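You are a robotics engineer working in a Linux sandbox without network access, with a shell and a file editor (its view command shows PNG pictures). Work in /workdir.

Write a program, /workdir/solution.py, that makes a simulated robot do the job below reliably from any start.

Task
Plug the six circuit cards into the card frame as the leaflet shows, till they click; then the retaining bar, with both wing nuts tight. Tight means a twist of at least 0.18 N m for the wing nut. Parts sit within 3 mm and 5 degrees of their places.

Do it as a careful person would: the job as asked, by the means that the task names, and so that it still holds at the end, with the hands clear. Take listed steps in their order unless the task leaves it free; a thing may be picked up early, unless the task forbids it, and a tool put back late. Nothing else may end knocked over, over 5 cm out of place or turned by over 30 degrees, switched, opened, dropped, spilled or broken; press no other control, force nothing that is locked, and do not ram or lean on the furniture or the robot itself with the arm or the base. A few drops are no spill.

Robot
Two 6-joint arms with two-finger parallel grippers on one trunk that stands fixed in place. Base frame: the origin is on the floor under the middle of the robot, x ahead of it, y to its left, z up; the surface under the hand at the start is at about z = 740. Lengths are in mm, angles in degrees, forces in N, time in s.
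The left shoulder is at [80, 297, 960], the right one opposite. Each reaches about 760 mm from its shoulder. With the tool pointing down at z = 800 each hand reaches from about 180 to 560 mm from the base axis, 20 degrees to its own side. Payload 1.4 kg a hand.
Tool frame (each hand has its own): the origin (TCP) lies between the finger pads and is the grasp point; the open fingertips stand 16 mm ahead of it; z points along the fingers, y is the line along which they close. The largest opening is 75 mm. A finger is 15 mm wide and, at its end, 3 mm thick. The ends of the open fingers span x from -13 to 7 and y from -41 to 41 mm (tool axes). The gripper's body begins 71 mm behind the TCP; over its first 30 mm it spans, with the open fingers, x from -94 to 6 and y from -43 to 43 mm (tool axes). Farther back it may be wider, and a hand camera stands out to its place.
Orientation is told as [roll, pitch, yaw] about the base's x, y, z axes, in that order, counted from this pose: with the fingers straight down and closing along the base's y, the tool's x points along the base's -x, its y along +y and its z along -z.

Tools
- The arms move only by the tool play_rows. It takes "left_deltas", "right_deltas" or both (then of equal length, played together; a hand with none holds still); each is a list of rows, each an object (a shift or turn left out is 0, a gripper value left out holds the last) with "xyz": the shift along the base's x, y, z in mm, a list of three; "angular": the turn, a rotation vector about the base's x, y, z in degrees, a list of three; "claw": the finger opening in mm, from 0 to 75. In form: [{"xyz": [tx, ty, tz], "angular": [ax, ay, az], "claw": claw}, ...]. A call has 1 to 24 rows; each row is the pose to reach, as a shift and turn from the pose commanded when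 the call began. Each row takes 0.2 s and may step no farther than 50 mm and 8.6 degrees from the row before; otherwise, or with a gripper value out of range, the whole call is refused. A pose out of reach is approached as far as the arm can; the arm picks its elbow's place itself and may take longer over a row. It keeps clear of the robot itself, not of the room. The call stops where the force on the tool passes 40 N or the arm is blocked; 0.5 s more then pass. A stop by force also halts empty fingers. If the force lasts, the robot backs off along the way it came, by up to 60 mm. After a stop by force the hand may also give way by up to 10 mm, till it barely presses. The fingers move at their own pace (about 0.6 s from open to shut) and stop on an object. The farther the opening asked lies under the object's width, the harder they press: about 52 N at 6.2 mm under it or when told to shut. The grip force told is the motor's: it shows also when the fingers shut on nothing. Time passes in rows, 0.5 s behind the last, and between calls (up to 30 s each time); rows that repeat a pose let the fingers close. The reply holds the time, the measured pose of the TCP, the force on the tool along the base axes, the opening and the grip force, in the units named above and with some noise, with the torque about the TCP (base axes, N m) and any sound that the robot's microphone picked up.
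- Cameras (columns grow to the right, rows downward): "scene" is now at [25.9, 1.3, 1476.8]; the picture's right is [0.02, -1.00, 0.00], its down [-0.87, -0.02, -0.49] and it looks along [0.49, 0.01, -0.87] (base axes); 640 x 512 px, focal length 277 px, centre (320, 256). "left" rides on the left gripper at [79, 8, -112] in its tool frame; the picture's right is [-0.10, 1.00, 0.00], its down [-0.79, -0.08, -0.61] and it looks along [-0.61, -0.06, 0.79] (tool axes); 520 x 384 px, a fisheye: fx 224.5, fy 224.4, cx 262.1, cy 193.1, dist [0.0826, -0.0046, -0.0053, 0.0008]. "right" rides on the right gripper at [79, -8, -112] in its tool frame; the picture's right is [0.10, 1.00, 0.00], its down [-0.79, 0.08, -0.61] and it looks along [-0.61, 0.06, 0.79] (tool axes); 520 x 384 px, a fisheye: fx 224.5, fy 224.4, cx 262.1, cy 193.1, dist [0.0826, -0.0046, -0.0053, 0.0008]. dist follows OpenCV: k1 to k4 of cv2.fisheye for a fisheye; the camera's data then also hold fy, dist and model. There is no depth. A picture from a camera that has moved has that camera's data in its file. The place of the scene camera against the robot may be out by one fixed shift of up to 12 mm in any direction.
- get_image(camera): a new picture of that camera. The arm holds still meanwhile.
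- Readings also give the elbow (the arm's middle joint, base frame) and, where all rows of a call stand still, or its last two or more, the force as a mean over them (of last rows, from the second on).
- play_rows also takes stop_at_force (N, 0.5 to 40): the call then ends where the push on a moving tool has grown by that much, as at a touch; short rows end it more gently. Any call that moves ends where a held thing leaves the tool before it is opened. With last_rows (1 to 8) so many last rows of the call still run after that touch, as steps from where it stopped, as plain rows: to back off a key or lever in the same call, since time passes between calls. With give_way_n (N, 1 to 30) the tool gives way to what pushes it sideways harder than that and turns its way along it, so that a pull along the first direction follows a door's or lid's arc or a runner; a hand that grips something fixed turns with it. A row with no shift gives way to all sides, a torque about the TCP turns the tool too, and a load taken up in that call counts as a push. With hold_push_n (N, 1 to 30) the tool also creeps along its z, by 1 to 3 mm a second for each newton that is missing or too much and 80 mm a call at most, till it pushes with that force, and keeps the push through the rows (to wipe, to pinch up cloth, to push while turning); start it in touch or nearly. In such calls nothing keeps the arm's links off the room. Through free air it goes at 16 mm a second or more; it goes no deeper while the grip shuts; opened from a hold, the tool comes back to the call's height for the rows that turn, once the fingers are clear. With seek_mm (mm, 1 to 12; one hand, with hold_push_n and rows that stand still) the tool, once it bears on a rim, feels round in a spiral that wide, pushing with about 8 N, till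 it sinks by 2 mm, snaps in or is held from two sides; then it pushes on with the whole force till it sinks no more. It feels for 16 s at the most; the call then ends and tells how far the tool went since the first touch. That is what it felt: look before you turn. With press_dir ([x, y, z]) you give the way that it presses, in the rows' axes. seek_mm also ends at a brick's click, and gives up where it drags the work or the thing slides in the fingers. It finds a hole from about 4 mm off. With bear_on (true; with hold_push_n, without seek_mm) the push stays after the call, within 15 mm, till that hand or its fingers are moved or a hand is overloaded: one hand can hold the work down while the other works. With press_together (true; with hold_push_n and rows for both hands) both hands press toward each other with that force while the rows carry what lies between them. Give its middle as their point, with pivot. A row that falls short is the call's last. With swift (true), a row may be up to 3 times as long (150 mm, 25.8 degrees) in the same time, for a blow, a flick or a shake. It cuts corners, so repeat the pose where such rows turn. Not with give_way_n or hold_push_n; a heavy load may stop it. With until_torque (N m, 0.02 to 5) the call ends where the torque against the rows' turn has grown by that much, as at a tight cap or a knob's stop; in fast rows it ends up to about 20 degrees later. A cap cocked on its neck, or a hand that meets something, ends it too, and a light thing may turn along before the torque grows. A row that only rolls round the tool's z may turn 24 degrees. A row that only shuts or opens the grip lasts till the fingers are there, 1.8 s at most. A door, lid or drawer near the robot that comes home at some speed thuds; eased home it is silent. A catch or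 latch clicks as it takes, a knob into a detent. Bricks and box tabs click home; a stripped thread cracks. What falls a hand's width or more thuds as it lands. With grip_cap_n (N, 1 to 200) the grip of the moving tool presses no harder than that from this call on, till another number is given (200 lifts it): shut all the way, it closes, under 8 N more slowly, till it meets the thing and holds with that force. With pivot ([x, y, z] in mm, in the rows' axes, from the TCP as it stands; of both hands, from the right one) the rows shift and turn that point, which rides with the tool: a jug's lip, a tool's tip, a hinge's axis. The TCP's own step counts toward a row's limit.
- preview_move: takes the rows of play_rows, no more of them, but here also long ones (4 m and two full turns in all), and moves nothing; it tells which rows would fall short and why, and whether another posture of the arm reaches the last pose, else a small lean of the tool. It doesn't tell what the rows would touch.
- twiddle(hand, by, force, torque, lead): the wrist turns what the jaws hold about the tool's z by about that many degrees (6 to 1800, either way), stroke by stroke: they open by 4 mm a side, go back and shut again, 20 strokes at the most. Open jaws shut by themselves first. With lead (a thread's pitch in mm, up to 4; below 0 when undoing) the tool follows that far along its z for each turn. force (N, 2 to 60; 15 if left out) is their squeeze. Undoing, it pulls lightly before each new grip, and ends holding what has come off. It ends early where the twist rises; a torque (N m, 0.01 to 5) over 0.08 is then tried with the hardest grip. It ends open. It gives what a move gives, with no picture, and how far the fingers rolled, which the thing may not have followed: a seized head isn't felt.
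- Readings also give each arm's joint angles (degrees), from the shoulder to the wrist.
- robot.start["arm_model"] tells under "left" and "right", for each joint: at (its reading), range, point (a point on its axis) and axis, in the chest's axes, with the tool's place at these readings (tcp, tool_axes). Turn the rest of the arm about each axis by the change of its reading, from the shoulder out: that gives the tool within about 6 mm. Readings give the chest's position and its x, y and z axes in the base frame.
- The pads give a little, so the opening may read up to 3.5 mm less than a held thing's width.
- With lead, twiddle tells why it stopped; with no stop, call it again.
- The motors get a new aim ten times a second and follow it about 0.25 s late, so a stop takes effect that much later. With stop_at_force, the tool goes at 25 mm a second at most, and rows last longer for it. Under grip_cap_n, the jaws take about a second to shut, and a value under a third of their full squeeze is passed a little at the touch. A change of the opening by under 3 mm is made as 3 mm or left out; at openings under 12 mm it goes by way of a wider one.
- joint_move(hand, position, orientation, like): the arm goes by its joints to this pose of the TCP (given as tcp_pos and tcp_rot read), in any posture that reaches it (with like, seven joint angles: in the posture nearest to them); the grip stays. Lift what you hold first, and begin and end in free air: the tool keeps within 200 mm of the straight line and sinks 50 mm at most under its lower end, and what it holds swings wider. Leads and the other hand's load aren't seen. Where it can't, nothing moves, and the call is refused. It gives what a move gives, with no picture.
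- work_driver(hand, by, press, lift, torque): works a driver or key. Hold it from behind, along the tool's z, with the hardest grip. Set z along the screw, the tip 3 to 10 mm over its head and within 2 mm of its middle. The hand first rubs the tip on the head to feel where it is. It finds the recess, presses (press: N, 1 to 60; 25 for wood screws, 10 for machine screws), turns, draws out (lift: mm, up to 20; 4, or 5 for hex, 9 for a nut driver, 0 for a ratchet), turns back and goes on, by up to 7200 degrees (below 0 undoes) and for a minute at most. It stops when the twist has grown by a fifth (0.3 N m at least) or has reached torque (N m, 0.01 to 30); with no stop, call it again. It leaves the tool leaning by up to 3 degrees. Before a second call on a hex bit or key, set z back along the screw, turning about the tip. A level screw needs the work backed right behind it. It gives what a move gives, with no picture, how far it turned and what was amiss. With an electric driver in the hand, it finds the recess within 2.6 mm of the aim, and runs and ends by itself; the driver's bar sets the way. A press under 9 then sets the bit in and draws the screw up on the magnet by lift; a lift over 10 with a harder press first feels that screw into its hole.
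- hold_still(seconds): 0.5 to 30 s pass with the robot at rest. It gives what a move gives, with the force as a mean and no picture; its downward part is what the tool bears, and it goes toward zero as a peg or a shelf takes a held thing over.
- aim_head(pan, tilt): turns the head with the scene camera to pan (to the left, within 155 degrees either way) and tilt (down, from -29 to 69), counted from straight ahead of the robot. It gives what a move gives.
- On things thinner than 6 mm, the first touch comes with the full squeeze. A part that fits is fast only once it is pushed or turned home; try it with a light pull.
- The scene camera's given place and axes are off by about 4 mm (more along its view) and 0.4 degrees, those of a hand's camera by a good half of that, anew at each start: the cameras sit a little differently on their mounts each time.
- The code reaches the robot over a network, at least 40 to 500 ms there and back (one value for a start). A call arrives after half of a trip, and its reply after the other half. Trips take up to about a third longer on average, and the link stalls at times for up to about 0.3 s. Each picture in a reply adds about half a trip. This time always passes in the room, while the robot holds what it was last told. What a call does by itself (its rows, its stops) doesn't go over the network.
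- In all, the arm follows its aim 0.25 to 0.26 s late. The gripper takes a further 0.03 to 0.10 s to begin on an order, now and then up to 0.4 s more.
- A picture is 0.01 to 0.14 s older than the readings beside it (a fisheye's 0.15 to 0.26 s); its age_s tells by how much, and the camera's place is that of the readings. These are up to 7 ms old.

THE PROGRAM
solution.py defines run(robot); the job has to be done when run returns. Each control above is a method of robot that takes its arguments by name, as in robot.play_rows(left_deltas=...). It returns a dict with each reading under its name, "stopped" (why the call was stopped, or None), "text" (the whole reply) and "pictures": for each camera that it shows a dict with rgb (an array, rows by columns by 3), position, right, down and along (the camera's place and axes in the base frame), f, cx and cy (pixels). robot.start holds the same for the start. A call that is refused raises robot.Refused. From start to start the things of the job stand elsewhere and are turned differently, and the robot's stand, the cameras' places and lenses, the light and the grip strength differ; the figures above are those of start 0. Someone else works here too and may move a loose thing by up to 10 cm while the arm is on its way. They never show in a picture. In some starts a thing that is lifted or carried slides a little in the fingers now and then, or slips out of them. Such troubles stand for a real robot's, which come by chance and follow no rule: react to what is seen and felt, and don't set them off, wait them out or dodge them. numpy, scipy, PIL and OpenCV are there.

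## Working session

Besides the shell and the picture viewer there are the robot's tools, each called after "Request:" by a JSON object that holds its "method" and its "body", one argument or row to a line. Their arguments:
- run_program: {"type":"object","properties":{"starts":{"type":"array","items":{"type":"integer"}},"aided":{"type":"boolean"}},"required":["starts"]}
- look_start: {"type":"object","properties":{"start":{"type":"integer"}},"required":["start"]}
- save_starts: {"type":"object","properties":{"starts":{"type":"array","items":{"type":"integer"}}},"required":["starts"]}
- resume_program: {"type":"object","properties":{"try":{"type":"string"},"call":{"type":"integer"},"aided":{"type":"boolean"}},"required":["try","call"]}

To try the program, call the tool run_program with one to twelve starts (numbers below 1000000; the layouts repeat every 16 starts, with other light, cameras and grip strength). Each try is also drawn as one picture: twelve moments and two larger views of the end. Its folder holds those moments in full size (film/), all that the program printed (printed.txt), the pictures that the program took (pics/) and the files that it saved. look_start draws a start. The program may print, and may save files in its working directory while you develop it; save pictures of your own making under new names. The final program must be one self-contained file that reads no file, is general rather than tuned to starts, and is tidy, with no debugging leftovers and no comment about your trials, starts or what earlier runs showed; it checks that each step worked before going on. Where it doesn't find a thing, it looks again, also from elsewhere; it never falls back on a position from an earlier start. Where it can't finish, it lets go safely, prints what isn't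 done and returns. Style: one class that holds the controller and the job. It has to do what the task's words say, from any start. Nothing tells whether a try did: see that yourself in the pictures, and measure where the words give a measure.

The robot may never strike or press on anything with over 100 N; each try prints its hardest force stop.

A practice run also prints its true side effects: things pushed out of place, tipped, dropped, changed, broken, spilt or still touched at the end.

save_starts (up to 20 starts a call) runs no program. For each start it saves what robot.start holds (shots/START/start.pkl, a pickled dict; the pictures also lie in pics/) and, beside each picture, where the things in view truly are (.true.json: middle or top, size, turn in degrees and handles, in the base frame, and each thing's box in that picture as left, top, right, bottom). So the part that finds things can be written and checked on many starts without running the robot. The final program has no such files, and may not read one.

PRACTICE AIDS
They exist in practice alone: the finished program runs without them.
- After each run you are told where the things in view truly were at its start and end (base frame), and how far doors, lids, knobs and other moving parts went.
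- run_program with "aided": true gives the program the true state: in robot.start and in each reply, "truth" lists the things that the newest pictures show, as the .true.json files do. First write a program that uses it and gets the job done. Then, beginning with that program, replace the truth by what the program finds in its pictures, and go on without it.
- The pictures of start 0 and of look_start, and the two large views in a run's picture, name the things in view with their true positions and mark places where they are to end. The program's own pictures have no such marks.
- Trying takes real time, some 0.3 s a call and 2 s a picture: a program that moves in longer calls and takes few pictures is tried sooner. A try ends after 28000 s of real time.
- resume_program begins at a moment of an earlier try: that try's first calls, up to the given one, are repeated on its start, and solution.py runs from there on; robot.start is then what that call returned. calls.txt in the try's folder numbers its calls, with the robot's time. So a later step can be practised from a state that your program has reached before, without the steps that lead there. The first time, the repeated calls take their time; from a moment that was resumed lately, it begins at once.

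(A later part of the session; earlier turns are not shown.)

```bash
cd /workdir && cat src/74_nuts.py src/76_screw.py src/80_job.py dev/dbg.py
```

```text
    # -------------------------------------------------------------- finding and standing the nuts

    def nut_places(self, view, middle, half):
        """Places round `middle` where a picture shows something like a lying or standing nut."""
        camera, bare = self.camera(view), Bag(**{**vars(view.beyond), 'free': view.beyond.free.copy()})
        for name in LANDMARKS:
            solids = [s for s in self.bodies[name] if s.edges and s.colour != 'wood'] + self.load_of(name)
            if name != 'clamp board':
                hide(bare, solids, inv(camera) @ self.where(name), 2)
        rests = [rest for rest in nut_rests() if round(tilt_of(rest)) in (0, 90) and rest[2, 3] < 9]
        places = likely_places(bare, camera, model_of(nut_solids(), 1.3), rests,
                               np.r_[middle[:2], TABLE + 14], half)
        self.trace('places', [(round(s, 2), p[:2].round()) for s, p in places[:4]])
        known = [self.where(name)[:2, 3] for name in NUTS if name in self.parts]
        return [(score, place) for score, place in places
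                if score > 0.17 and self.front < place[0] < self.back - 50 and place[1] > self.side
                and all(norm(place[:2] - other) > 22 for other in known)]

    def nearest_board(self, place):
        return min(LANDMARKS[1:], key=lambda board: norm(self.where(board)[:2, 3] - place[:2]))

    def nearest_hand(self, place):
        return min(SIDE, key=lambda hand: range_of(hand, place) + 60 * SIDE[hand])

    def study(self, name, place):
        """Make out from two sides how a nut lies at a place; says whether one is there."""
        hand, support = self.nearest_hand(place), self.nearest_board(place)
        spot, views, blanks = carry(inv(self.where(support)), place) * (1, 1, 0), [], 0
        self.grip(hand, NUT_OPENING)
        for turn in (-45, 45, 90, -90, 0):
            place = carry(self.where(support), spot)
            lookout = self.vantage(hand, place, bearing_of(hand, place) + turn, 805)
            if lookout is None or len(views) == 2 or blanks == 2:
                continue
            self.travel(hand, lookout)
            self.parts.pop(name, None)
            view = self.look(hand)
            places = self.nut_places(view, carry(self.where(support), spot), 45)
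            if not places:
                blanks += 1
                continue
            if not views:
                spot = carry(inv(self.where(support)), places[0][1]) * (1, 1, 0)
            views.append((view.beyond, inv(self.where(support)) @ self.camera(view)))
        if not views:
            return False
        score, found = best_rest(views, model_of(nut_solids(), 1.3), nut_rests(), spot)
        self.trace('study', name, score, found, tilt_of(found.pose), found.pose[:3, 3])
        if score < 0.23 or found.quality < 0.48:
            return False
        level = inv(found.pose) @ pose(carry(found.pose, NUT_MIDDLE))
        self.parts[name] = Bag(solids=nut_solids(), on=support, pose=found.pose, plain=False, spacing=1.3,
                               least_quality=0.42, good_quality=0.59, axis=0, width=31.8, opening=NUT_OPENING,
                               leeway=(2.0, 2.4), settle=1.5, squeeze=25,
                               at_rest=spread_about(level, [2, 2, 0.3, 1, 1, 3]))
        return True

    def find_nut(self, name, near=None):
        """Search near a place, then round the clamp board, then round the other things.

        The other nut is noted too if it shows, so that the hands keep clear of it.
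        """
        rounds = [[('clamp board', (0, y, 0)) for y in (-125, 0, 115)],
                  [('frame', (x, y, 0)) for x, y in ((-150, 0), (0, 110), (150, 0), (0, -110))],
                  [('card board', (0, y, 0)) for y in (-125, 115)]]
        if near is not None:
            mark = min(LANDMARKS, key=lambda mark: norm(self.where(mark)[:2, 3] - near[:2]))
            rounds.insert(0, [(mark, carry(inv(self.where(mark)), near) * (1, 1, 0))])
        for lookouts in rounds:
            places, tried = [], []
            for mark, spot in lookouts:
                view = self.inspect(self.nearest_hand(carry(self.where(mark), spot)), mark, 0, 900, spot)
                places += [(score, mark, carry(inv(self.where(mark)), place))
                           for score, place in self.nut_places(view, carry(self.where(mark), spot), 200)]
            for score, mark, spot in sorted(places, key=lambda place: -place[0]):
                place = carry(self.where(mark), spot)
                missing = [nut for nut in (name, *NUTS) if nut not in self.parts and (nut == name or score > 0.27)]
                if missing and len(tried) < 5 and all(norm(place - other) > 25 for other in tried):
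                    tried.append(place)
                    self.study(missing[0], place)
            if name in self.parts:
                return
        raise RuntimeError(f'the {name} is not to be seen')

    def tip_grips(self, hand, name, where, leans=range(-35, 46, 5)):
        """The ways to take a nut at `where` by its wing tips, as (cost, grip), best first."""
        points, blocks = gripper_skin(hand, NUT_OPENING), self.obstacles(but=[name])
        grips = []
        for side, lean in product((1, -1), leans):
            across = side * where[:3, 0]
            yaw, slant = np.degrees([np.arctan2(-across[0], across[1]), np.arcsin(across[2])])
            for share in (1, 0.5) if abs(slant) > 8 else (0,):
                turn = rot_z(yaw) @ rot_x(share * slant) @ rot_y(-lean) @ DOWN
                tool = pose(carry(where, NUT_WINGS), turn) @ pose((-0.7, 0, 4 - FINGERTIP))
                room = min(room_left(hand, tool), room_left(hand, raised(tool, 30)))
                lifts = [] if room < 3 else np.arange(-3, 5.1, 0.5)
                lift = next((z for z in lifts if clearance(hand, points, raised(tool, z), blocks) > 1.2), None)
                hold = 0 if lift is None else purchase(inv(raised(tool, lift)) @ where)
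                if hold > 0:
                    cost = (5 * max(0.7 - hold, 0) + abs(slant) * (1 - share) / 10 + max(12 - room, 0) / 3
                            + abs(lean) / 60 + self.whim())
                    grips.append((cost, inv(where) @ raised(tool, lift)))
        return sorted(grips, key=lambda grip: grip[0])

    def free_spots(self, name):
        """Places on the clamp board or the table with room for a nut."""
        blocks, board = self.obstacles(but=[name]), inv(self.where('clamp board'))
        halo = np.vstack([ring(0, 0, 4, radius, 12) for radius in (8, 16, 24)])
        spots = []
        for x, y in product(np.arange(self.front + 115, 600, 30), range(-450, 451, 30)):
            on_board = (np.abs(carry(board, (x, y, 0))[:2]) < (62, 132)).all()
            spot = np.array([x, y, TABLE + BOARD_TOP * on_board])
            if distance(halo, pose(spot), blocks) > 3.5:
                spots.append(spot)
        return spots

    def set_down_plan(self, name, hand, grip, tilt, fits):
        """A free place, as (cost, pose), where a nut held by `grip` can rest at about this tilt."""
        held = squared(inv(grip), 0)
        miss, lean = lean_for(grip, tilt)
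        if miss > 17:
            return None
        rest = resting(nut_solids(), (aim((0, 0, 0), 0, lean) @ held)[:3, :3])
        here, options = self.where(name)[:3, 3], []
        for spot, turn in product(self.free_spots(name), range(-90, 91, 15)):
            where = flat(*spot, bearing_of(hand, spot) + turn) @ rest
            room = room_left(hand, raised(where @ inv(held), 25))
            if room > 5:
                options.append((miss / 8 + max(18 - room, 0) / 6 + norm(spot - here) / 200
                                + (spot[2] < TABLE + 1) + self.whim(), where))
        points, blocks = gripper_skin(hand, NUT_OPENING), self.obstacles(but=[name])
        return next((option for option in sorted(options, key=lambda option: option[0])[:400]
                     if clearance(hand, points, option[1] @ inv(held), blocks) > 0.5
                     and fits(option[1])), None)

    def next_move(self, name, reaches):
        """What to do with a nut that is bound for a stud.

        It goes there at once if a hand can hold it upright over the stud. Otherwise it is stood
        where a hand can take it so, stood anywhere, or laid ready for being stood up.
        """
        nut = self.parts[name]

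        def onto_stud(hand, grip):
            miss, lean = lean_for(grip, 0)
            costs = reaches.get((hand, lean))
            if miss < 6 and costs is not None and costs.min() < 8:
                return costs.min(), aim((0, 0, 0), HEADINGS[costs.argmin()], lean)

        def fits(where):
            return any(onto_stud(hand, grip) for hand, lean in reaches
                       for _, grip in self.tip_grips(hand, name, where, [lean]))

        def ready(hand, where):
            return any(lean_for(grip, 0)[0] < 17 for _, grip in self.tip_grips(hand, name, where, (-35, -30, 40, 45)))

        holds = [(0, nut.on, inv(nut.pose))] if nut.on in SIDE else sorted(
            ((cost, hand, grip) for hand in SIDE for cost, grip in self.tip_grips(hand, name, self.where(name))),
            key=lambda hold: hold[0])
        firmest = max((purchase(inv(grip)) for _, _, grip in holds), default=0)
        holds = [hold for hold in holds if purchase(inv(hold[2])) >= min(firmest, 0.4)]
        for stage in (onto_stud,
                      lambda hand, grip: self.set_down_plan(name, hand, grip, 0, fits),
                      lambda hand, grip: self.set_down_plan(name, hand, grip, 0, lambda where: True),
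                      lambda hand, grip: self.set_down_plan(name, hand, grip, 90, lambda where: ready(hand, where))):
            moves = []
            for cost, hand, grip in holds:
                plan = (len(moves) < 3 or stage is onto_stud) and stage(hand, grip)
                if plan:
                    moves.append(Bag(cost=cost + plan[0], hand=hand, grip=grip, target=plan[1],
                                     onto_stud=stage is onto_stud))
            if moves:
                return min(moves, key=lambda move: move.cost)
        raise RuntimeError(f'the {name} lies out of reach')


    # -------------------------------------------------------------- working at the studs

    def on_stud(self, x, height, heading, lean):
        """The tool's pose round a nut that is at this height on a stud."""
        wings = carry(self.where('frame'), np.add((x, 0, height), NUT_WINGS))
        return pinch(wings, heading, lean, 7.5) @ pose((0.8, 0, 0))

    def reaches(self, x):
        """For each hand and lean, how awkward the hand is at a stud of the full frame, by heading."""
        frame, reaches = self.where('frame'), {}
        blocks = self.obstacles(but=NUTS) + [block(frame, (-128, 128), (-9, 9), (0, NUT_SEAT)),
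                                             block(frame, (-96, 96), (-38, 38), (0, CARD_HOME + CARD_TOP))]
        for hand, lean in product(SIDE, range(0, 46, 5)):
            turns = wrap(HEADINGS - bearing_of(hand, carry(frame, (x, 0, 0))))
            costs = np.abs(turns) / 120 + lean / 20 + [
                awkwardness(hand, self.on_stud(x, NUT_SEAT, heading, lean), 22, NUT_OPENING, blocks)
                for heading in HEADINGS]
            if costs.min() < IMPOSSIBLE:
                reaches[hand, lean] = costs
        return reaches

    def stroke_plan(self, reaches):
        """The hand, lean, first heading and sweep of the best strokes at a stud."""
        plans = [Bag(cost=costs[np.arange(k - sweep // 10, k + 1)].max() + 3 * (sweep == 90) + self.whim(),
                     hand=hand, lean=lean, first=HEADINGS[k], sweep=sweep)
                 for ((hand, lean), costs), sweep, k in product(reaches.items(), (90, 180), range(len(HEADINGS)))]
        return min(plans, key=lambda plan: plan.cost, default=Bag(cost=IMPOSSIBLE))

    def draw_frame(self, x, reaches):
        """Draw the frame a little way by one post, half lifting it, toward the middle of the bench."""
        (hand, lean), costs = min(reaches.items(), key=lambda reach: reach[1].min())

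        def wanted():
            return self.on_stud(x, POST_TOP - 24, HEADINGS[costs.argmin()], lean)

        self.grip(hand, NUT_OPENING)
        self.travel(hand, raised(wanted(), 45))
        self.look(hand)
        self.home_in(hand, wanted, lambda: self.look(hand), [(0, 0, 10)], (2.0, 3.0), 20)
        self.grip(hand, 0)
        start = self.tool(hand)
        way = unit((BENCH_MIDDLE - start[:3, 3]) * (1, 1, 0))
        force = 3 * way + (0, 0, 10)
        self.press(hand, force)
        for lead in range(10, 101, 5):
            self.follow(hand, [arm_joints(hand, shifted(start, lead * way))], [force])
            self.trace('drawn', lead, self.tool(hand)[:3, 3] - start[:3, 3], self.reply.get(hand + '_contact_force'))
            if (self.tool(hand) - start)[:3, 3] @ way > FRAME_DRAW or self.arms[hand].adrift:
                break
        moved = (self.tool(hand) - start)[:3, 3] * (1, 1, 0)
        self.follow(hand, [arm_joints(hand, shifted(start, moved))] * 5, np.linspace(force, 0, 5))
        self.grip(hand, NUT_OPENING)
        self.glide(hand, raised(self.arms[hand].goal, 45), 8)
        self.relocate('frame', shifted(self.where('frame'), moved))
        self.inspect(hand, 'frame')

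    def bring_studs_in_reach(self):
        for x in STUDS:
            reaches = self.reaches(x)
            self.trace('stud', x, self.stroke_plan(reaches))
            if reaches and self.stroke_plan(reaches).cost > 9.5:
                return self.draw_frame(x, reaches)

    def twist(self, hand):
        """The clockwise torque about the vertical, by the reading and by how far the joints trail."""
        arm = self.arms[hand]
        jacobian = arm_jacobian(hand, arm.joints)
        jacobian[:3] = np.degrees(jacobian[:3]) / 1000
        lag = np.degrees(jacobian.T / JOINT_STIFFNESS[:, None])
        likely = np.diag(np.square([1.5, 1.5, 2.0, 0.04, 0.04, 0.6]))
        noise = np.diag(np.square([0.15, 0.4, 0.5, 0.5, 0.25, 0.2]))
        wrench = likely @ lag.T @ np.linalg.solve(lag @ likely @ lag.T + noise, arm.target - arm.joints)
        self.trace('twist', -wrench[5], arm.torque[2], arm.opening)
        return (arm.torque[2] - wrench[5]) / 2

    def watch_nut(self, hand, name):
        """Look at a nut on a stud and correct its turn; returns the height at which it shows."""
        nut, view = self.parts[name], self.look(hand)
        found = self.refit(view, name, [0.5, 0.5, 1.0, 0.5, 0.5, 4], (4, 3))
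        if found.quality < nut.good_quality:
            turns = [flat(0, 0, 0, turn) for turn in range(-75, 91, 15) if turn]
            other = self.refit(view, name, [0.5, 0.5, 1.5, 0.5, 0.5, 90], (4, 3), turns)
            found = other if other.quality > found.quality + 0.06 else found
        self.trace('nut', found, found.pose[:3, 3], nut.pose[2, 3], yaw_of(self.where('frame') @ found.pose))
        turn = yaw_of(inv(nut.pose) @ found.pose)
        if abs(turn) > 6:
            nut.pose = nut.pose @ flat(0, 0, 0, turn)
        return found.pose[2, 3]

    def screw(self, name, x, plan):
        """Turn a nut down its stud, gripping it by the wing tips or the hub; says whether it ends tight."""
        hand, nut = plan.hand, self.parts[name]
        heading, twists, total = plan.first, [0.05], 0.0

        def tool(heading):
            return self.on_stud(x, nut.pose[2, 3], heading, plan.lean)

        def start():
            return min(plan.first + 8 - (plan.first + 8 - yaw_of(self.where(name))) % 90, plan.first + 2)

        def by_tips():
            return abs(wrap(start() - yaw_of(self.where(name)), 180)) > 45

        def swing(start, end, step, height):
            headings = np.linspace(start, end, int(abs(end - start) / step) + 2)[1:]
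            self.follow(hand, [arm_joints(hand, raised(tool(h), height)) for h in headings])

        self.grip(hand, NUT_OPENING)
        self.travel(hand, raised(tool(heading), 22))
        self.watch_nut(hand, name)
        while total < self.limit:
            if start() - heading > 30:
                swing(heading, start() - 15, 8, 6)
            self.home_in(hand, lambda: tool(start()), lambda: by_tips() and self.watch_nut(hand, name),
                         [(0, -15, 9), (0, 15, 9)], (2.3, 2.0), 5)
            heading, end = start(), plan.first - (plan.sweep if by_tips() else 90)
            width = self.grip(hand, 0)
            self.trace('GRIP', by_tips(), width, heading - plan.first, total, step_of(inv(tool(heading)) @ self.tool(hand)))
            if width < 8:
                self.grip(hand, NUT_OPENING)
                raise LookupError(f'the {name} is not on its stud')
            before, extra = self.tool(hand), 0.0
            while heading > end + 1 and extra < TIGHT:
                free_run = (nut.pose[2, 3] - NUT_SEAT - 0.2) / PITCH * 360 + yaw_of(self.tool(hand) @ inv(before))
                step = min(heading - end, max(free_run, 20) if extra < 0.09 else 5)
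                swing(heading, heading - step, 7, -1.5)
                heading -= step
                twists.append(self.twist(hand))
                extra = twists[-1] - np.median(twists)
            turn = wrap(yaw_of(self.tool(hand) @ inv(before)) + 90) - 90
            total -= turn
            nut.pose = nut.pose @ flat(0, 0, max(turn * PITCH / 360, NUT_SEAT - nut.pose[2, 3]), turn)
            self.grip(hand, NUT_OPENING)
            if extra >= TIGHT and self.watch_nut(hand, name) < NUT_SEAT + 1.8:
                self.trace('TIGHT', total, extra)
                self.glide(hand, raised(self.arms[hand].goal, 22), 8)
                return True
        return self.limit < 3000

    def fasten(self, name):
        """Bring a wing nut a step nearer to its stud, or screw it on; says whether it is tight."""
        x = STUDS[NUTS.index(name)]
        if name not in self.parts:
            self.find_nut(name)
        nut, reaches = self.parts[name], self.reaches(x)
        plan = self.stroke_plan(reaches)
        self.trace('plan', plan)
        if plan.cost >= IMPOSSIBLE:
            raise RuntimeError('a stud is out of reach')
        if nut.on != 'frame':
            move = self.next_move(name, reaches)
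            self.trace('MOVE', move.hand, move.onto_stud, move.cost, move.target[:3, 3], tilt_of(move.target), arm_joints(move.hand, self.where(name) @ move.grip).round())
            if not move.onto_stud:
                support = self.nearest_board(move.target[:3, 3])
                move.target = inv(self.where(support)) @ move.target
            if nut.on not in SIDE:
                self.take(move.hand, name, move.grip, 25)
            if not move.onto_stud:
                self.set_down(name, support, move.target, move.grip)
                place = self.where(name)[:3, 3]
                if not self.study(name, place):
                    self.find_nut(name, place)
                return False

            def place(height):
                return flat(*carry(self.where('frame'), (x, 0, height)), yaw_of(move.target @ nut.pose))

            self.thread(name, place, [(0, 0, 0)])
            self.let_go(name, 'frame', place(NUT_LOOSE))
        return self.screw(name, x, plan)

    # -------------------------------------------------------------- the job

    def recover(self, name):
        """Find a part again that is not where it was believed to be."""
        if name not in self.parts:
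            return
        part, place = self.parts[name], self.where(name)[:3, 3]
        if name in NUTS:
            del self.parts[name]
            return self.find_nut(name, place)
        if part.on in SIDE:
            raise SystemError('no recovery yet')
        self.inspect(self.busy, part.on, spot=part.pose[:3, 3])

    def put_back(self, name):
        """Return a held part to where it was taken from."""
        if name in self.parts and self.parts[name].on in SIDE:
            origin = self.parts[name].origin
            self.trace('PUT BACK')
            if name in LEAFLET and origin.support == 'card board' and tilt_of(origin.pose) < 20:
                self.shelve(name, flat(*origin.pose[:2, 3], BOARD_TOP, yaw_of(origin.pose)))
            else:
                self.set_down(name, origin.support, origin.pose, origin.grip)

    def persist(self, step, name):
        """Repeat a step till its part is in place, finding the part again or taking it anew as needed."""
        self.setbacks, remedy = 0, None
        for _ in range(14):
            if self.setbacks > 5:
                break
            try:
                if remedy:
                    remedy(name)
                remedy = None
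                if step(name):
                    return
            except LookupError as trouble:
                self.trace('LOST', repr(trouble))
                remedy = self.recover
            except RuntimeError as trouble:
                self.trace('SETBACK', repr(trouble))
                self.setbacks += 1
                if remedy != self.recover:
                    remedy = None if self.setbacks % 2 else self.put_back
        raise RuntimeError(f'the {name} will not go in its place')

    def work(self):
        steps = ([(self.plug_card, colour) for colour in LEAFLET] + [(self.lay_bar, 'bar')]
                 + [(self.fasten, nut) for nut in NUTS])
        self.survey()
        self.inspect('right', 'frame')
        self.face_frame()
        self.bring_studs_in_reach()
        self.sort_cards()
        while steps:
            self.save('before ' + steps[0][1])
            self.persist(*steps[0])
            steps.pop(0)
        self.park()

import pickle, time, os
np.set_printoptions(precision=2, suppress=True, linewidth=220)
T0 = time.time()
class Dev(CardFrameJob):
    def __init__(self, robot, load=None):
        if load:
            if isinstance(load, str): load = [load]
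            self.__dict__.update(min((pickle.load(open(l, 'rb')) for l in load), key=lambda d: abs(d['now'] - robot.start['time']))); self.robot = robot
            self.log = open('trace.txt', 'w'); self.snaps = []
            return
        self.log = open('trace.txt', 'w'); self.n = 0; self.pic = 0; self.now = robot.start['time']; self.snaps = []
        super().__init__(robot)
    def save(self, tag):
        self.trace('SAVE', tag, self.n, 'wall %.0f cpu %.0f' % (time.time() - T0, time.process_time()))
        pickle.dump({k: v for k, v in vars(self).items() if k not in ('robot', 'log', 'snaps', 'reply')}, open(f'{tag}.pkl', 'wb'))
    def call(self, name, **k):
        self.n += 1
        if self.now > globals().get('CAP', 2500): raise TimeoutError('cap')
        r = super().call(name, **k); self.now = r.get('time', self.now); self.reply = r
        if name == 'get_image': self.pic = self.n; self.trace('PIC', k['camera'])
        if name == 'preview_move': return r
        if r.get('stopped'): self.trace('STOPPED', r['stopped'])
        for line in r['text'].split('\n'):
            if not line.startswith(('left_', 'right_', 'time', 'chest', 'head', 'picture')) and 'joints allow' not in line and 'taken' not in line and 'stops so far' not in line and line.strip(): self.trace('TEXT', line[:300])
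        return r
    def look(self, hand):
        v = super().look(hand); self.snap(hand)
        for t in self.reply.get('truth', []):
            key = t['name'] + (str(t.get('id', '')) if 'nut' in t['name'] else ''); seen = self.__dict__.setdefault('truths', {})
            now = (*t['centre'], t.get('yaw', 0), t.get('tilt', 0))
            if not any(np.abs(np.subtract(now, old)).max() < 2.5 for old in seen.get(key, [])[-2 if 'nut' in key else -1:]):
                if key in seen: self.trace('TRUTH', t['name'], now)
                seen.setdefault(key, []).append(now)
        return v
    def snap(self, hand):
        import copy
        self.snaps.append(dict(n=self.pic, hand=hand, state=self.state.copy(), doubt=self.doubt.copy(), walls=self.walls,
            arms={h: copy.deepcopy(vars(a)) for h, a in self.arms.items()}, parts={k: copy.deepcopy({a: b for a, b in vars(p).items() if a != 'solids'}) for k, p in self.parts.items()}))
    def trace(self, *things):
        out = []
        for t in things:
            if isinstance(t, Bag) and hasattr(t, 'quality'): out.append('q%.2f n%d' % (t.quality, t.count))
            elif isinstance(t, float): out.append('%.2f' % t)
            elif isinstance(t, np.ndarray): out.append(' '.join(str(t).split()))
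            else: out.append(str(t))
        print('%d %.0fs' % (self.n, self.now), *out, file=self.log, flush=True)
    def dump(self):
        pickle.dump(self.snaps, open('snaps.pkl', 'wb'))
def run(robot):
    job = Dev(robot, globals().get('LOAD'))
    try:
        main(job)
    except Exception:
        import traceback; traceback.print_exc(); print(traceback.format_exc(), file=job.log, flush=True)
    finally:
        job.trace('END wall %.0f cpu %.0f' % (time.time() - T0, time.process_time())); job.dump()
```

```bash
cd /workdir && cat src/25_search.py src/27_fallen.py src/30_models.py src/35_room.py
```

```text
def edge_maps(image, free, long=False):
    """How much each pixel looks like an edge, for eight directions of the edge's normal.

    Long straight edges count only if asked for, and then a pixel to either side as well.
    """
    down, across = np.gradient(np.log(cv2.GaussianBlur(image, (0, 0), 0.8) + 15), axis=(0, 1))
    maps, straight = [], 0
    for angle in np.arange(24) * np.pi / 24:
        c, s = np.cos(angle), np.sin(angle)
        slope = norm(c * across + s * down, axis=2) - 0.7 * norm(c * down - s * across, axis=2)
        slope = np.maximum(slope, 0).astype(np.float32)
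        maps.append(slope ** 2 / (slope ** 2 + 0.06 ** 2))
        end = np.round((-13 * s, 13 * c)).astype(int)
        line = cv2.line(np.zeros((27, 27), np.uint8), 13 - end, 13 + end, 1)
        straight = np.maximum(straight, cv2.morphologyEx(maps[-1], cv2.MORPH_OPEN, line))
    if long:
        return np.array([cv2.dilate(m, np.ones((3, 3))) for m in maps[::3]]) * free
    return np.maximum(np.array(maps[::3]) - 0.8 * cv2.dilate(straight, np.ones((2, 2))), 0) * free


def directions(normals):
    return np.round(np.arctan2(normals[:, 1], normals[:, 0]) * 8 / np.pi).astype(int) % 8


def silhouette(view, model, seen):
    """Pixels and normals of the edges that part a model from what lies behind it."""
    _, pixels, normals = visible_edges(view, model, seen)
    inside = [cast(model, inv(seen)[:3, 3], rays_of(view, pixels + side * normals) @ seen[:3, :3])[1] >= 0
              for side in (-0.8, 0.8)]
    return pixels[inside[0] != inside[1]], normals[inside[0] != inside[1]]


def likely_places(view, camera, model, rests, middle, half):
    """Places on a level plane where a small thing's outline shows, as (score, point), best first."""
    colours, valid, points = plan_view(view, camera, middle, half, 1.0)
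    maps = [cv2.GaussianBlur(m, (0, 0), 0.8) for m in edge_maps(colours, cv2.erode(valid, np.ones((5, 5))))]
    above = Bag(focal=np.array([1e3, 1e3]), centre=np.array([24.0, 24.0]), dist=None,
                free=np.ones((49, 49), np.float32))
    from_above = pose((0, 0, 1e3), np.array([[0, 1, 0], [1, 0, 0], [0, 0, -1]]))
    score = 0
    for rest in rests:
        pixels, normals = silhouette(above, model, from_above @ rest)
        kernels = np.zeros((8, 49, 49), np.float32)
        np.add.at(kernels, (directions(normals), *np.round(pixels.T[::-1]).astype(int)), 1 / len(pixels))
        score = np.maximum(score, sum(cv2.filter2D(m, -1, k) for m, k in zip(maps, kernels)))
    peaks = (score == cv2.dilate(score, np.ones((31, 31)))) & (score > 0.05)
    return sorted(zip(score[peaks].tolist(), points[peaks]), key=lambda place: -place[0])


def outline_scores(view, maps, model, camera, where, shifts):
    """How well the picture shows a model's outline, for each of some small shifts of it."""
    pixels, normals = silhouette(view, model, inv(camera) @ where)
    middle = carry(where, model.points.mean(0))
    moves = project(view, carry(inv(camera), middle + shifts)) - project(view, carry(inv(camera), middle))
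    columns, rows = np.round(pixels + moves[:, None]).astype(int).T
    found = maps[directions(normals)[:, None], rows.clip(0, maps.shape[1] - 1), columns.clip(0, maps.shape[2] - 1)]
    return found.sum(0) / (len(pixels) + 12)


def best_rest(views, model, rests, spot):
    """Which of some resting poses near a spot the pictures show: its score and its fit."""
    maps = [edge_maps(view.image, view.free) for view, _ in views]
    shifts = np.array(list(product(range(-14, 15), range(-14, 15), [0])), float)
    trials = []
    for rest in rests:
        scores = [outline_scores(view, m, model, camera, shifted(rest, spot), shifts).reshape(29, 29)
                  for (view, camera), m in zip(views, maps)]
        total = np.mean([score + cv2.dilate(score, np.ones((3, 3))) for score in scores], 0) / 2
        trials.append((total.max(), shifted(rest, spot + shifts[total.argmax()])))
    fits = []
    for score, where in sorted(trials, key=lambda trial: -trial[0])[:6]:
        spread = spread_about(inv(where) @ pose(carry(where, model.points.mean(0))), [5, 5, 1, 4, 4, 10])
        fits.append((score, fit_edges([(view, inv(camera)) for view, camera in views], model, where,
                                      spread, (3, 3, 2))))
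    return max(fits, key=lambda fit: 2 * fit[0] + fit[1].quality)


def tints(colour):
    """How a colour looks in shade, in light and in glare."""
    lit = np.array(COLOURS[colour][:3], float)
    return opponent(np.array([lit * SHADE, lit * np.sqrt(SHADE), lit, np.minimum(lit + 45, 255)]))


def likeness(view, colour):
    """For each pixel, how much more it looks like a colour than like the bench."""
    looks = opponent(view.image)[..., None, :]
    own, other = (norm(looks - np.vstack([tints(c) for c in colours]), axis=-1).min(-1)
                  for colours in ([colour], {'card', 'wood', 'mat'} - {colour}))
    return np.float32(view.free * other ** 2 / (own ** 2 + other ** 2 + 0.02))


def shown_at(views, maps, points):
    """What each view's map holds for an (n, m, 3) array of points."""
    return [sample(m, project(view, carry(inv(camera), points))) for (view, camera), m in zip(views, maps)]


def sweep(views, maps, centres, half, turn, respond):
    """Peaks of a filter that is run over level 2 mm grids at every turn, as (score, pose), best first."""
    ticks = np.arange(-half, half + 1, 2.0)
    grid, peaks = np.stack(np.broadcast_arrays(ticks[:, None], ticks[None, :], 0.0), -1), []
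    for centre, yaw in product(centres, range(0, 180, turn)):
        points = carry(flat(*centre, yaw), grid)
        score = np.mean([np.sqrt(np.maximum(respond(plan), 0)) for plan in shown_at(views, maps, points)], 0)
        best = (score == cv2.dilate(score, np.ones((9, 9)))) & (score > 0.25)
        peaks += [(value, flat(*point, yaw)) for value, point in zip(score[best].tolist(), points[best])]
    return sorted(peaks, key=lambda peak: -peak[0])


def best_fit(views, model, trials, spread, nudges):
    """The best fit from the leading ones among rated poses, as (rating, fit)."""
    starts, views = [], [(view, inv(camera)) for view, camera in views]
    for rating, where in sorted(trials, key=lambda trial: -trial[0]):
        if len(starts) < 8 and all(max(np.divide(gap(where, other), (8, 15))) > 1 for _, other in starts):
            starts.append((rating, where))
    fits = [(rating, fit_edges(views, model, where @ step, spread, (8, 4, 3)))
            for (rating, where), step in product(starts, nudges)]
    return max(fits, key=lambda fit: fit[0] + 2 * fit[1].quality, default=(0, None))


def fallen_card(views, colour, spot):
    """Make out a card near a spot, however it lies: by its handle, then by its board and its outline."""
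    def handle_like(plan):
        core, end = cv2.blur(plan, (23, 5)), cv2.blur(plan, (4, 5))
        return core - 0.7 * np.max([np.roll(core, s * 7, 0) for s in (-1, 1)]
                                   + [np.roll(end, s * 17, 1) for s in (-1, 1)], 0)

    own, body = ([likeness(view, c) for view, _ in views] for c in (colour, 'card'))
    handles = sweep(views, own, [spot + (0, 0, z) for z in range(6, 119, 7)], 140, 12, handle_like)[:1000]
    swings = [pose(rotation=rot_y(swing)) @ inv(pose(CARD_HANDLE)) for swing in range(0, 360, 12)]
    trials = [(score, handle @ swing) for (score, handle), swing in product(handles, swings)
              if (handle @ swing)[2, 3] > spot[2] - 6]
    if not trials:
        return 0, None
    inner = list(product([0], range(-32, 33, 16), range(14, 61, 15)))
    outer = list(product([0], (-44, 44), range(14, 61, 15))) + [(0, -33, 73), (0, 33, 73), (0, -9, -6)]
    shown = np.mean(shown_at(views, body, np.array([carry(where, inner + outer) for _, where in trials])), 0)
    ratings = shown[:, :20].mean(1) - 0.7 * shown[:, 20:].mean(1) + [score for score, _ in trials]
    model, shifts = model_of(card_solids(colour), 2.0), np.array(list(product((-3.0, 0.0, 3.0), repeat=3)))
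    maps, rated = [edge_maps(view.image, view.free, True) for view, _ in views], []
    for k in np.argsort(-ratings)[:400]:
        scores = np.mean([outline_scores(view, m, model, camera, trials[k][1], shifts)
                          for (view, camera), m in zip(views, maps)], 0)
        rated.append((ratings[k] + scores.max(), shifted(trials[k][1], shifts[scores.argmax()])))
    return best_fit(views, model, rated, spread_about(pose(CARD_HANDLE), [5, 5, 5, 10, 12, 10]),
                    [flat(0, 0, 0, flip) for flip in (0, 180)])


def fallen_bar(views, spot):
    """Make out the bar near a spot by its two long edges."""
    def bar_like(plan):
        line = cv2.blur(plan, (1, 127), borderType=cv2.BORDER_CONSTANT)
        return np.minimum(np.roll(line, 4, 1), np.roll(line, -5, 1)) - 0.5 * line

    maps = [edge_maps(view.image, view.free, True).max(0) for view, _ in views]
    tops = sweep(views, maps, [spot + (0, 0, z) for z in (7, 17, 29, 45, 62, 83, 100, 115)], 220, 3, bar_like)
    return best_fit(views, model_of(bar_solids(), 1.5), [(score, raised(top, -BAR_THICKNESS)) for score, top in tops[:200]],
                    [8, 5, 6, 10, 4, 3], [pose((x, 0, 0)) for x in (-24, -12, 0, 12, 24)])

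# ------------------------------------------------------------------ the things

def finger_solids(hand, opening):
    """Both fingers in the tool's frame."""
    solids = []
    for side in (-1, 1):
        short = (side == 1) == (hand == 'left')
        sections = [(15.1, 5.9, -4.5, 0.0, 2.8), (-14.1, 7.6, -29.3, 0.4, 6.7),
                    (-50.9, 7.4, -52.5, 1.6, 22.3) if short else (-56.8, 7.9, -62.0, 0.8, 24.2),
                    (-68.0, 7.9, -70.0, 1.6, 23.5)]
        rings = [[(x, side * (opening / 2 + y), z)
                  for x, y in ((near, inner), (near, outer), (far, outer), (far, inner))]
                 for z, near, far, inner, outer in sections]
        solids += [loft(a, b, 'finger') for a, b in zip(rings, rings[1:])]
    return solids


def hide(view, solids, seen, margin=3):
    """Mark what the solids cover in the picture as not to be used."""
    covered = np.zeros(view.free.shape, np.uint8)
    for solid in solids:
        steps = np.linspace(0, 1, 6)[:, None]
        points = np.vstack([a + (b - a) * steps for a, b, *_ in solid.edges])
        outline = cv2.convexHull(np.round(project(view, carry(seen, points))).astype(np.int32))
        cv2.fillConvexPoly(covered, outline, 1)
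    view.free[cv2.dilate(covered, np.ones((2 * margin + 1,) * 2, np.uint8)) > 0] = 0


def gripper_body(opening):
    reach = max(opening / 2 + 27, 47)
    return [box((-90, 12), (-reach, reach), (-80, -66), 'finger'),
            box((-90, 8), (-47, 47), (-105, -75), 'finger'),
            box((-80, -5), (-36, 36), (-190, -100), 'finger')]


def frame_solids():
    """The card frame: x runs from slot 1 to slot 6, the red panel faces -y."""
    def level(xs, ys, z):
        return [(xs[i], ys[j], z) for i, j in ((0, 0), (1, 0), (1, 1), (0, 1))]

    solids = [blind(box((-150, 150), (-85, 85), (-1, 0), 'mat')),
              box((-127.2, 127.2), (-60.6, 60.5), (4, 27.6), 'plate'),
              box((-126.5, 126.5), (-61.4, -60.6), (4.5, 27), 'panel'),
              box((-107.8, 107.8), (-55.9, 55.9), (27.6, 30.7), 'board')]
    for x in SLOTS:
        solids += [box((x - 5, x + 5), (-34, 34), (30.7, 38.7), 'socket'),
                   box((x - 1.44, x + 1.44), (-34.2, 16.6), (38.6, 38.72), 'hole')]
        for s in (-1, 1):
            ys = (34 * s, 43 * s)
            solids += [box((x - 4.87, x + 4.87), ys, (30.7, 69.9), 'guide'),
                       loft(level((x - 4.6, x + 4.6), (39.5 * s, 43 * s), 69.9),
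                            level((x - 4.6, x + 4.6), (42.8 * s, 43 * s), 73.2), 'guide')]
            solids += [loft(level((x + 1.2 * t, x + 4.87 * t), ys, 69.9),
                            level((x + 4 * t, x + 4.87 * t), ys, GUIDE_TOP), 'guide') for t in (-1, 1)]
    for x in STUDS:
        solids += [loft(ring(x, 0, 27.6, 6, 6), ring(x, 0, POST_TOP, 6, 6), 'steel'),
                   rod(x, 0, (POST_TOP, STUD_TOP - 2), 2.4, 'steel'),
                   rod(x, 0, (STUD_TOP - 2, STUD_TOP), 2.4, 'steel', 1.4)]
    return solids


def card_solids(colour):
    """A card: its parts face +x, its contact tab lies toward -y."""
    return [box((-0.8, 0.8), (-38, 38), (CARD_TAB, CARD_SHOULDER), 'card'),
            box((-0.8, 0.8), (-31.7, 15.9), (0, CARD_TAB), 'card'),
            box((-5.8, 5.9), (-25.8, 25.8), (CARD_SHOULDER, CARD_TOP), colour)]


CARD_SLOUCH = pose((-0.2, 0, 0), rot_y(2.0))   # how a card leans in its holder


def studded(colours):
    """The share of a card's face that its blue parts take up; a middling one if little shows."""
    if len(colours) < 60:
        return 0.05
    blueness = np.log((np.array(colours)[:, 2] + 8) / (np.array(colours)[:, 0] + 8))
    return np.mean(blueness > np.percentile(blueness, 25) + 0.6)


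def board_solids(mat_ends):
    return [blind(box((-110, mat_ends), (-170, 185), (-1, 0), 'mat')),
            box((-85, 85), (-155, 155), (0, BOARD_TOP), 'wood')]


def card_board_solids():
    return board_solids(110) + [
        box((x + 1.5 * s, x + 9 * s), (y - 33, y + 33), (BOARD_TOP, 25.7), 'strip')
        for x, y in HOLDERS for s in (-1, 1)]


def clamp_board_solids():
    return (board_solids(-10) + [blind(box((50, 130), (-170, 185), (-1, 0), 'table'))]
            + [box((-65, -5.2), (y - 4.8, y + 4.8), (BOARD_TOP, 22), 'strip') for y in (-90, 90)]
            + [rod(40, y, (BOARD_TOP, 18.3), 1.8, 'strip') for y in (-80, 20)])


def bar_solids():
    half = [(128, 7), (126, 9), (-126, 9), (-128, 7)]
    return ([prism(half + [(x, -y) for x, y in half[::-1]], 0, BAR_THICKNESS, 'steel')]
            + [rod(x, 0, (BAR_THICKNESS - 0.1, BAR_THICKNESS + 0.02), 2.95, 'hole') for x in STUDS])


def nut_solids():
    """A wing nut: z runs along its thread, x along its wings."""
    wing = ((6, 1.6), (15.9, 6.9), (15.5, 17.4), (11.9, 19), (8.7, 18.2), (5.4, 9.6))
    return ([rod(0, 0, (0, 9.3), 6.4, 'steel'), rod(0, 0, (-0.02, 9.32), 2.85, 'hole')]
            + [loft(*([(s * x, y, z) for x, z in wing] for y in (-2, 2)), 'steel') for s in (-1, 1)])


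def resting(solids, rotation):
    """The pose in which a turned thing rests on the level plane z = 0, centred over the origin."""
    corners = np.vstack([solid.corners for solid in solids])
    middle = rotation @ (corners.min(0) + corners.max(0)) / 2
    return pose((-middle[0], -middle[1], -(corners @ rotation[2]).min()), rotation)


def nut_rests():
    """The ways in which a nut may lie or stand on the table or a board, or lean on its edge."""
    solids = nut_solids()
    ways = [(tilt, 0, height) for tilt in (90, 115, 0) for height in (0, BOARD_TOP)]
    return [raised(resting(solids, rot_z(yaw) @ rot_x(tilt) @ rot_z(roll)), height)
            for tilt, roll, height in ways + [(74, -22, 0), (74, 22, 0), (66, 0, 0)]
            for yaw in range(0, 360 if tilt else 180, 15)]


def tilt_of(a):
    return np.degrees(np.arccos(np.clip(a[2, 2], -1, 1)))


def squared(held, axis):
    """A part's pose in the tool's frame once the jaws have centred it and lined up one of its axes."""
    across = held[:3, axis] * np.sign(held[1, axis])
    held = turned(held, np.degrees(np.cross(across, (0, 1, 0))), (0, 0, 10))
    return shifted(held, (0, -held[1, 3], 0))


def lean_for(grip, tilt):
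    """The lean of the tool at which a nut held by `grip` comes nearest to a tilt: (miss, lean)."""
    held = squared(inv(grip), 0)
    return min((abs(tilt_of(aim((0, 0, 0), 0, lean) @ held) - tilt), lean) for lean in range(-35, 46, 5))


def purchase(held):
    """The share of a nut's worse-held wing tip that lies between the finger pads."""
    tips = [[(15.7 * s, y, z) for y in (-1.5, 1.5) for z in range(8, 17, 2)] for s in (-1, 1)]
    x, _, z = np.moveaxis(carry(held, tips), -1, 0)
    depth = FINGERTIP + 0.5 - z
    return ((depth > 0) & (x < 5.9) & (x > -4.5 - 0.85 * depth)).mean(1).min()


def pinch(point, yaw, lean, depth):
    """A grip on a point, in its thing's frame, with the fingertips reaching `depth` below it."""
    along = FINGERTIP - (depth - 5.2 * abs(np.sin(np.radians(lean)))) / np.cos(np.radians(lean))
    return aim(point, yaw, lean) @ pose((-0.3, 0, -along))


# ------------------------------------------------------------------ room to move

def block(where, xs, ys, zs):
    """An obstacle: the way into its own frame, and its half sizes."""
    low, high = np.sort([xs, ys, zs]).T
    return inv(where @ pose((low + high) / 2)), (high - low) / 2


def blocks_of(solids, where):
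    return [block(where, *np.c_[s.corners.min(0) - (1, 1, 0), s.corners.max(0) + (1, 1, 0)])
            for s in solids if s.edges and s.colour != 'hole']


def skin(solids, spacing):
    """Points along the edges of solids."""
    return np.vstack([np.linspace(a, b, int(norm(b - a) / spacing) + 2)[:-1]
                      for solid in solids for a, b, *_ in solid.edges])


@lru_cache(maxsize=32)
def gripper_skin(hand, opening):
    reach = max(opening / 2 + 24, 43)
    body = [box((-94, 6), (-reach, reach), (-101, -71), 'finger'),
            box((-80, -8), (-20, 20), (-230, -71), 'finger'),
            box((-62, -26), (-36, 36), (-230, -71), 'finger'),
            box((-70, -18), (-30, 30), (-72, -71), 'finger'),
            box((-10, 75), (-12, 12), (-150, -125), 'finger')]
    camera = placed([box((-16, 16), (-17, 17), (-28, 3), 'finger')],
                    pose((79, 8 * SIDE[hand], -112), rot_y(-37.7)))
    return np.vstack([skin(finger_solids(hand, opening), 5) + (0, 0, 0.9), skin(body + camera, 12)])


def distance(points, where, blocks):
    """The least distance to any obstacle from points that are carried to a pose."""
    into = np.array([b[0] for b in blocks]) @ where
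    halves = np.array([b[1] for b in blocks])
    near = norm(np.maximum(np.abs(into[:, :3, 3]) - halves, 0), axis=1) < norm(points, axis=1).max() + 30
    if not near.any():
        return 30.0
    beyond = np.abs(into[near, :3, :3] @ points.T + into[near, :3, 3:]) - halves[near, :, None]
    deepest = beyond.max(1).min()
    return deepest if deepest < 0 else np.sqrt((np.maximum(beyond, 0) ** 2).sum(1).min())


WRIST_SKIN = skin([box((-35, 98), (-34, 34), (-34, top), 'finger') for top in (34, 100)]
                  + [box((-35, 98), (-12, 12), (-36, 12), 'finger')], 14)


def clearance(hand, points, tool, blocks):
    """The least distance to any obstacle from the wrist and from points that ride with the tool."""
    base, *bends = arm_joints(hand, tool)[:4]
    wrist = pose(carry(tool, WRIST), rot_z(-SIDE[hand] * base) @ rot_y(sum(bends) - 180))
    return min(distance(points, tool, blocks), distance(WRIST_SKIN, wrist, blocks) - 4)



def awkwardness(hand, tool, rise, opening, blocks):
    """A cost for working at a pose and above it, by the room in the joints and round the gripper's body."""
    room = play = min(room_left(hand, tool), room_left(hand, raised(tool, rise)))
    if room > 0:
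        points = gripper_skin(hand, opening)
        room = min(room, clearance(hand, points[points[:, 2] < -20], tool, blocks) - 2)
    return max(14 - room, 0) / 2 + 2 * max(5 - play, 0) if room > 0 else IMPOSSIBLE
```

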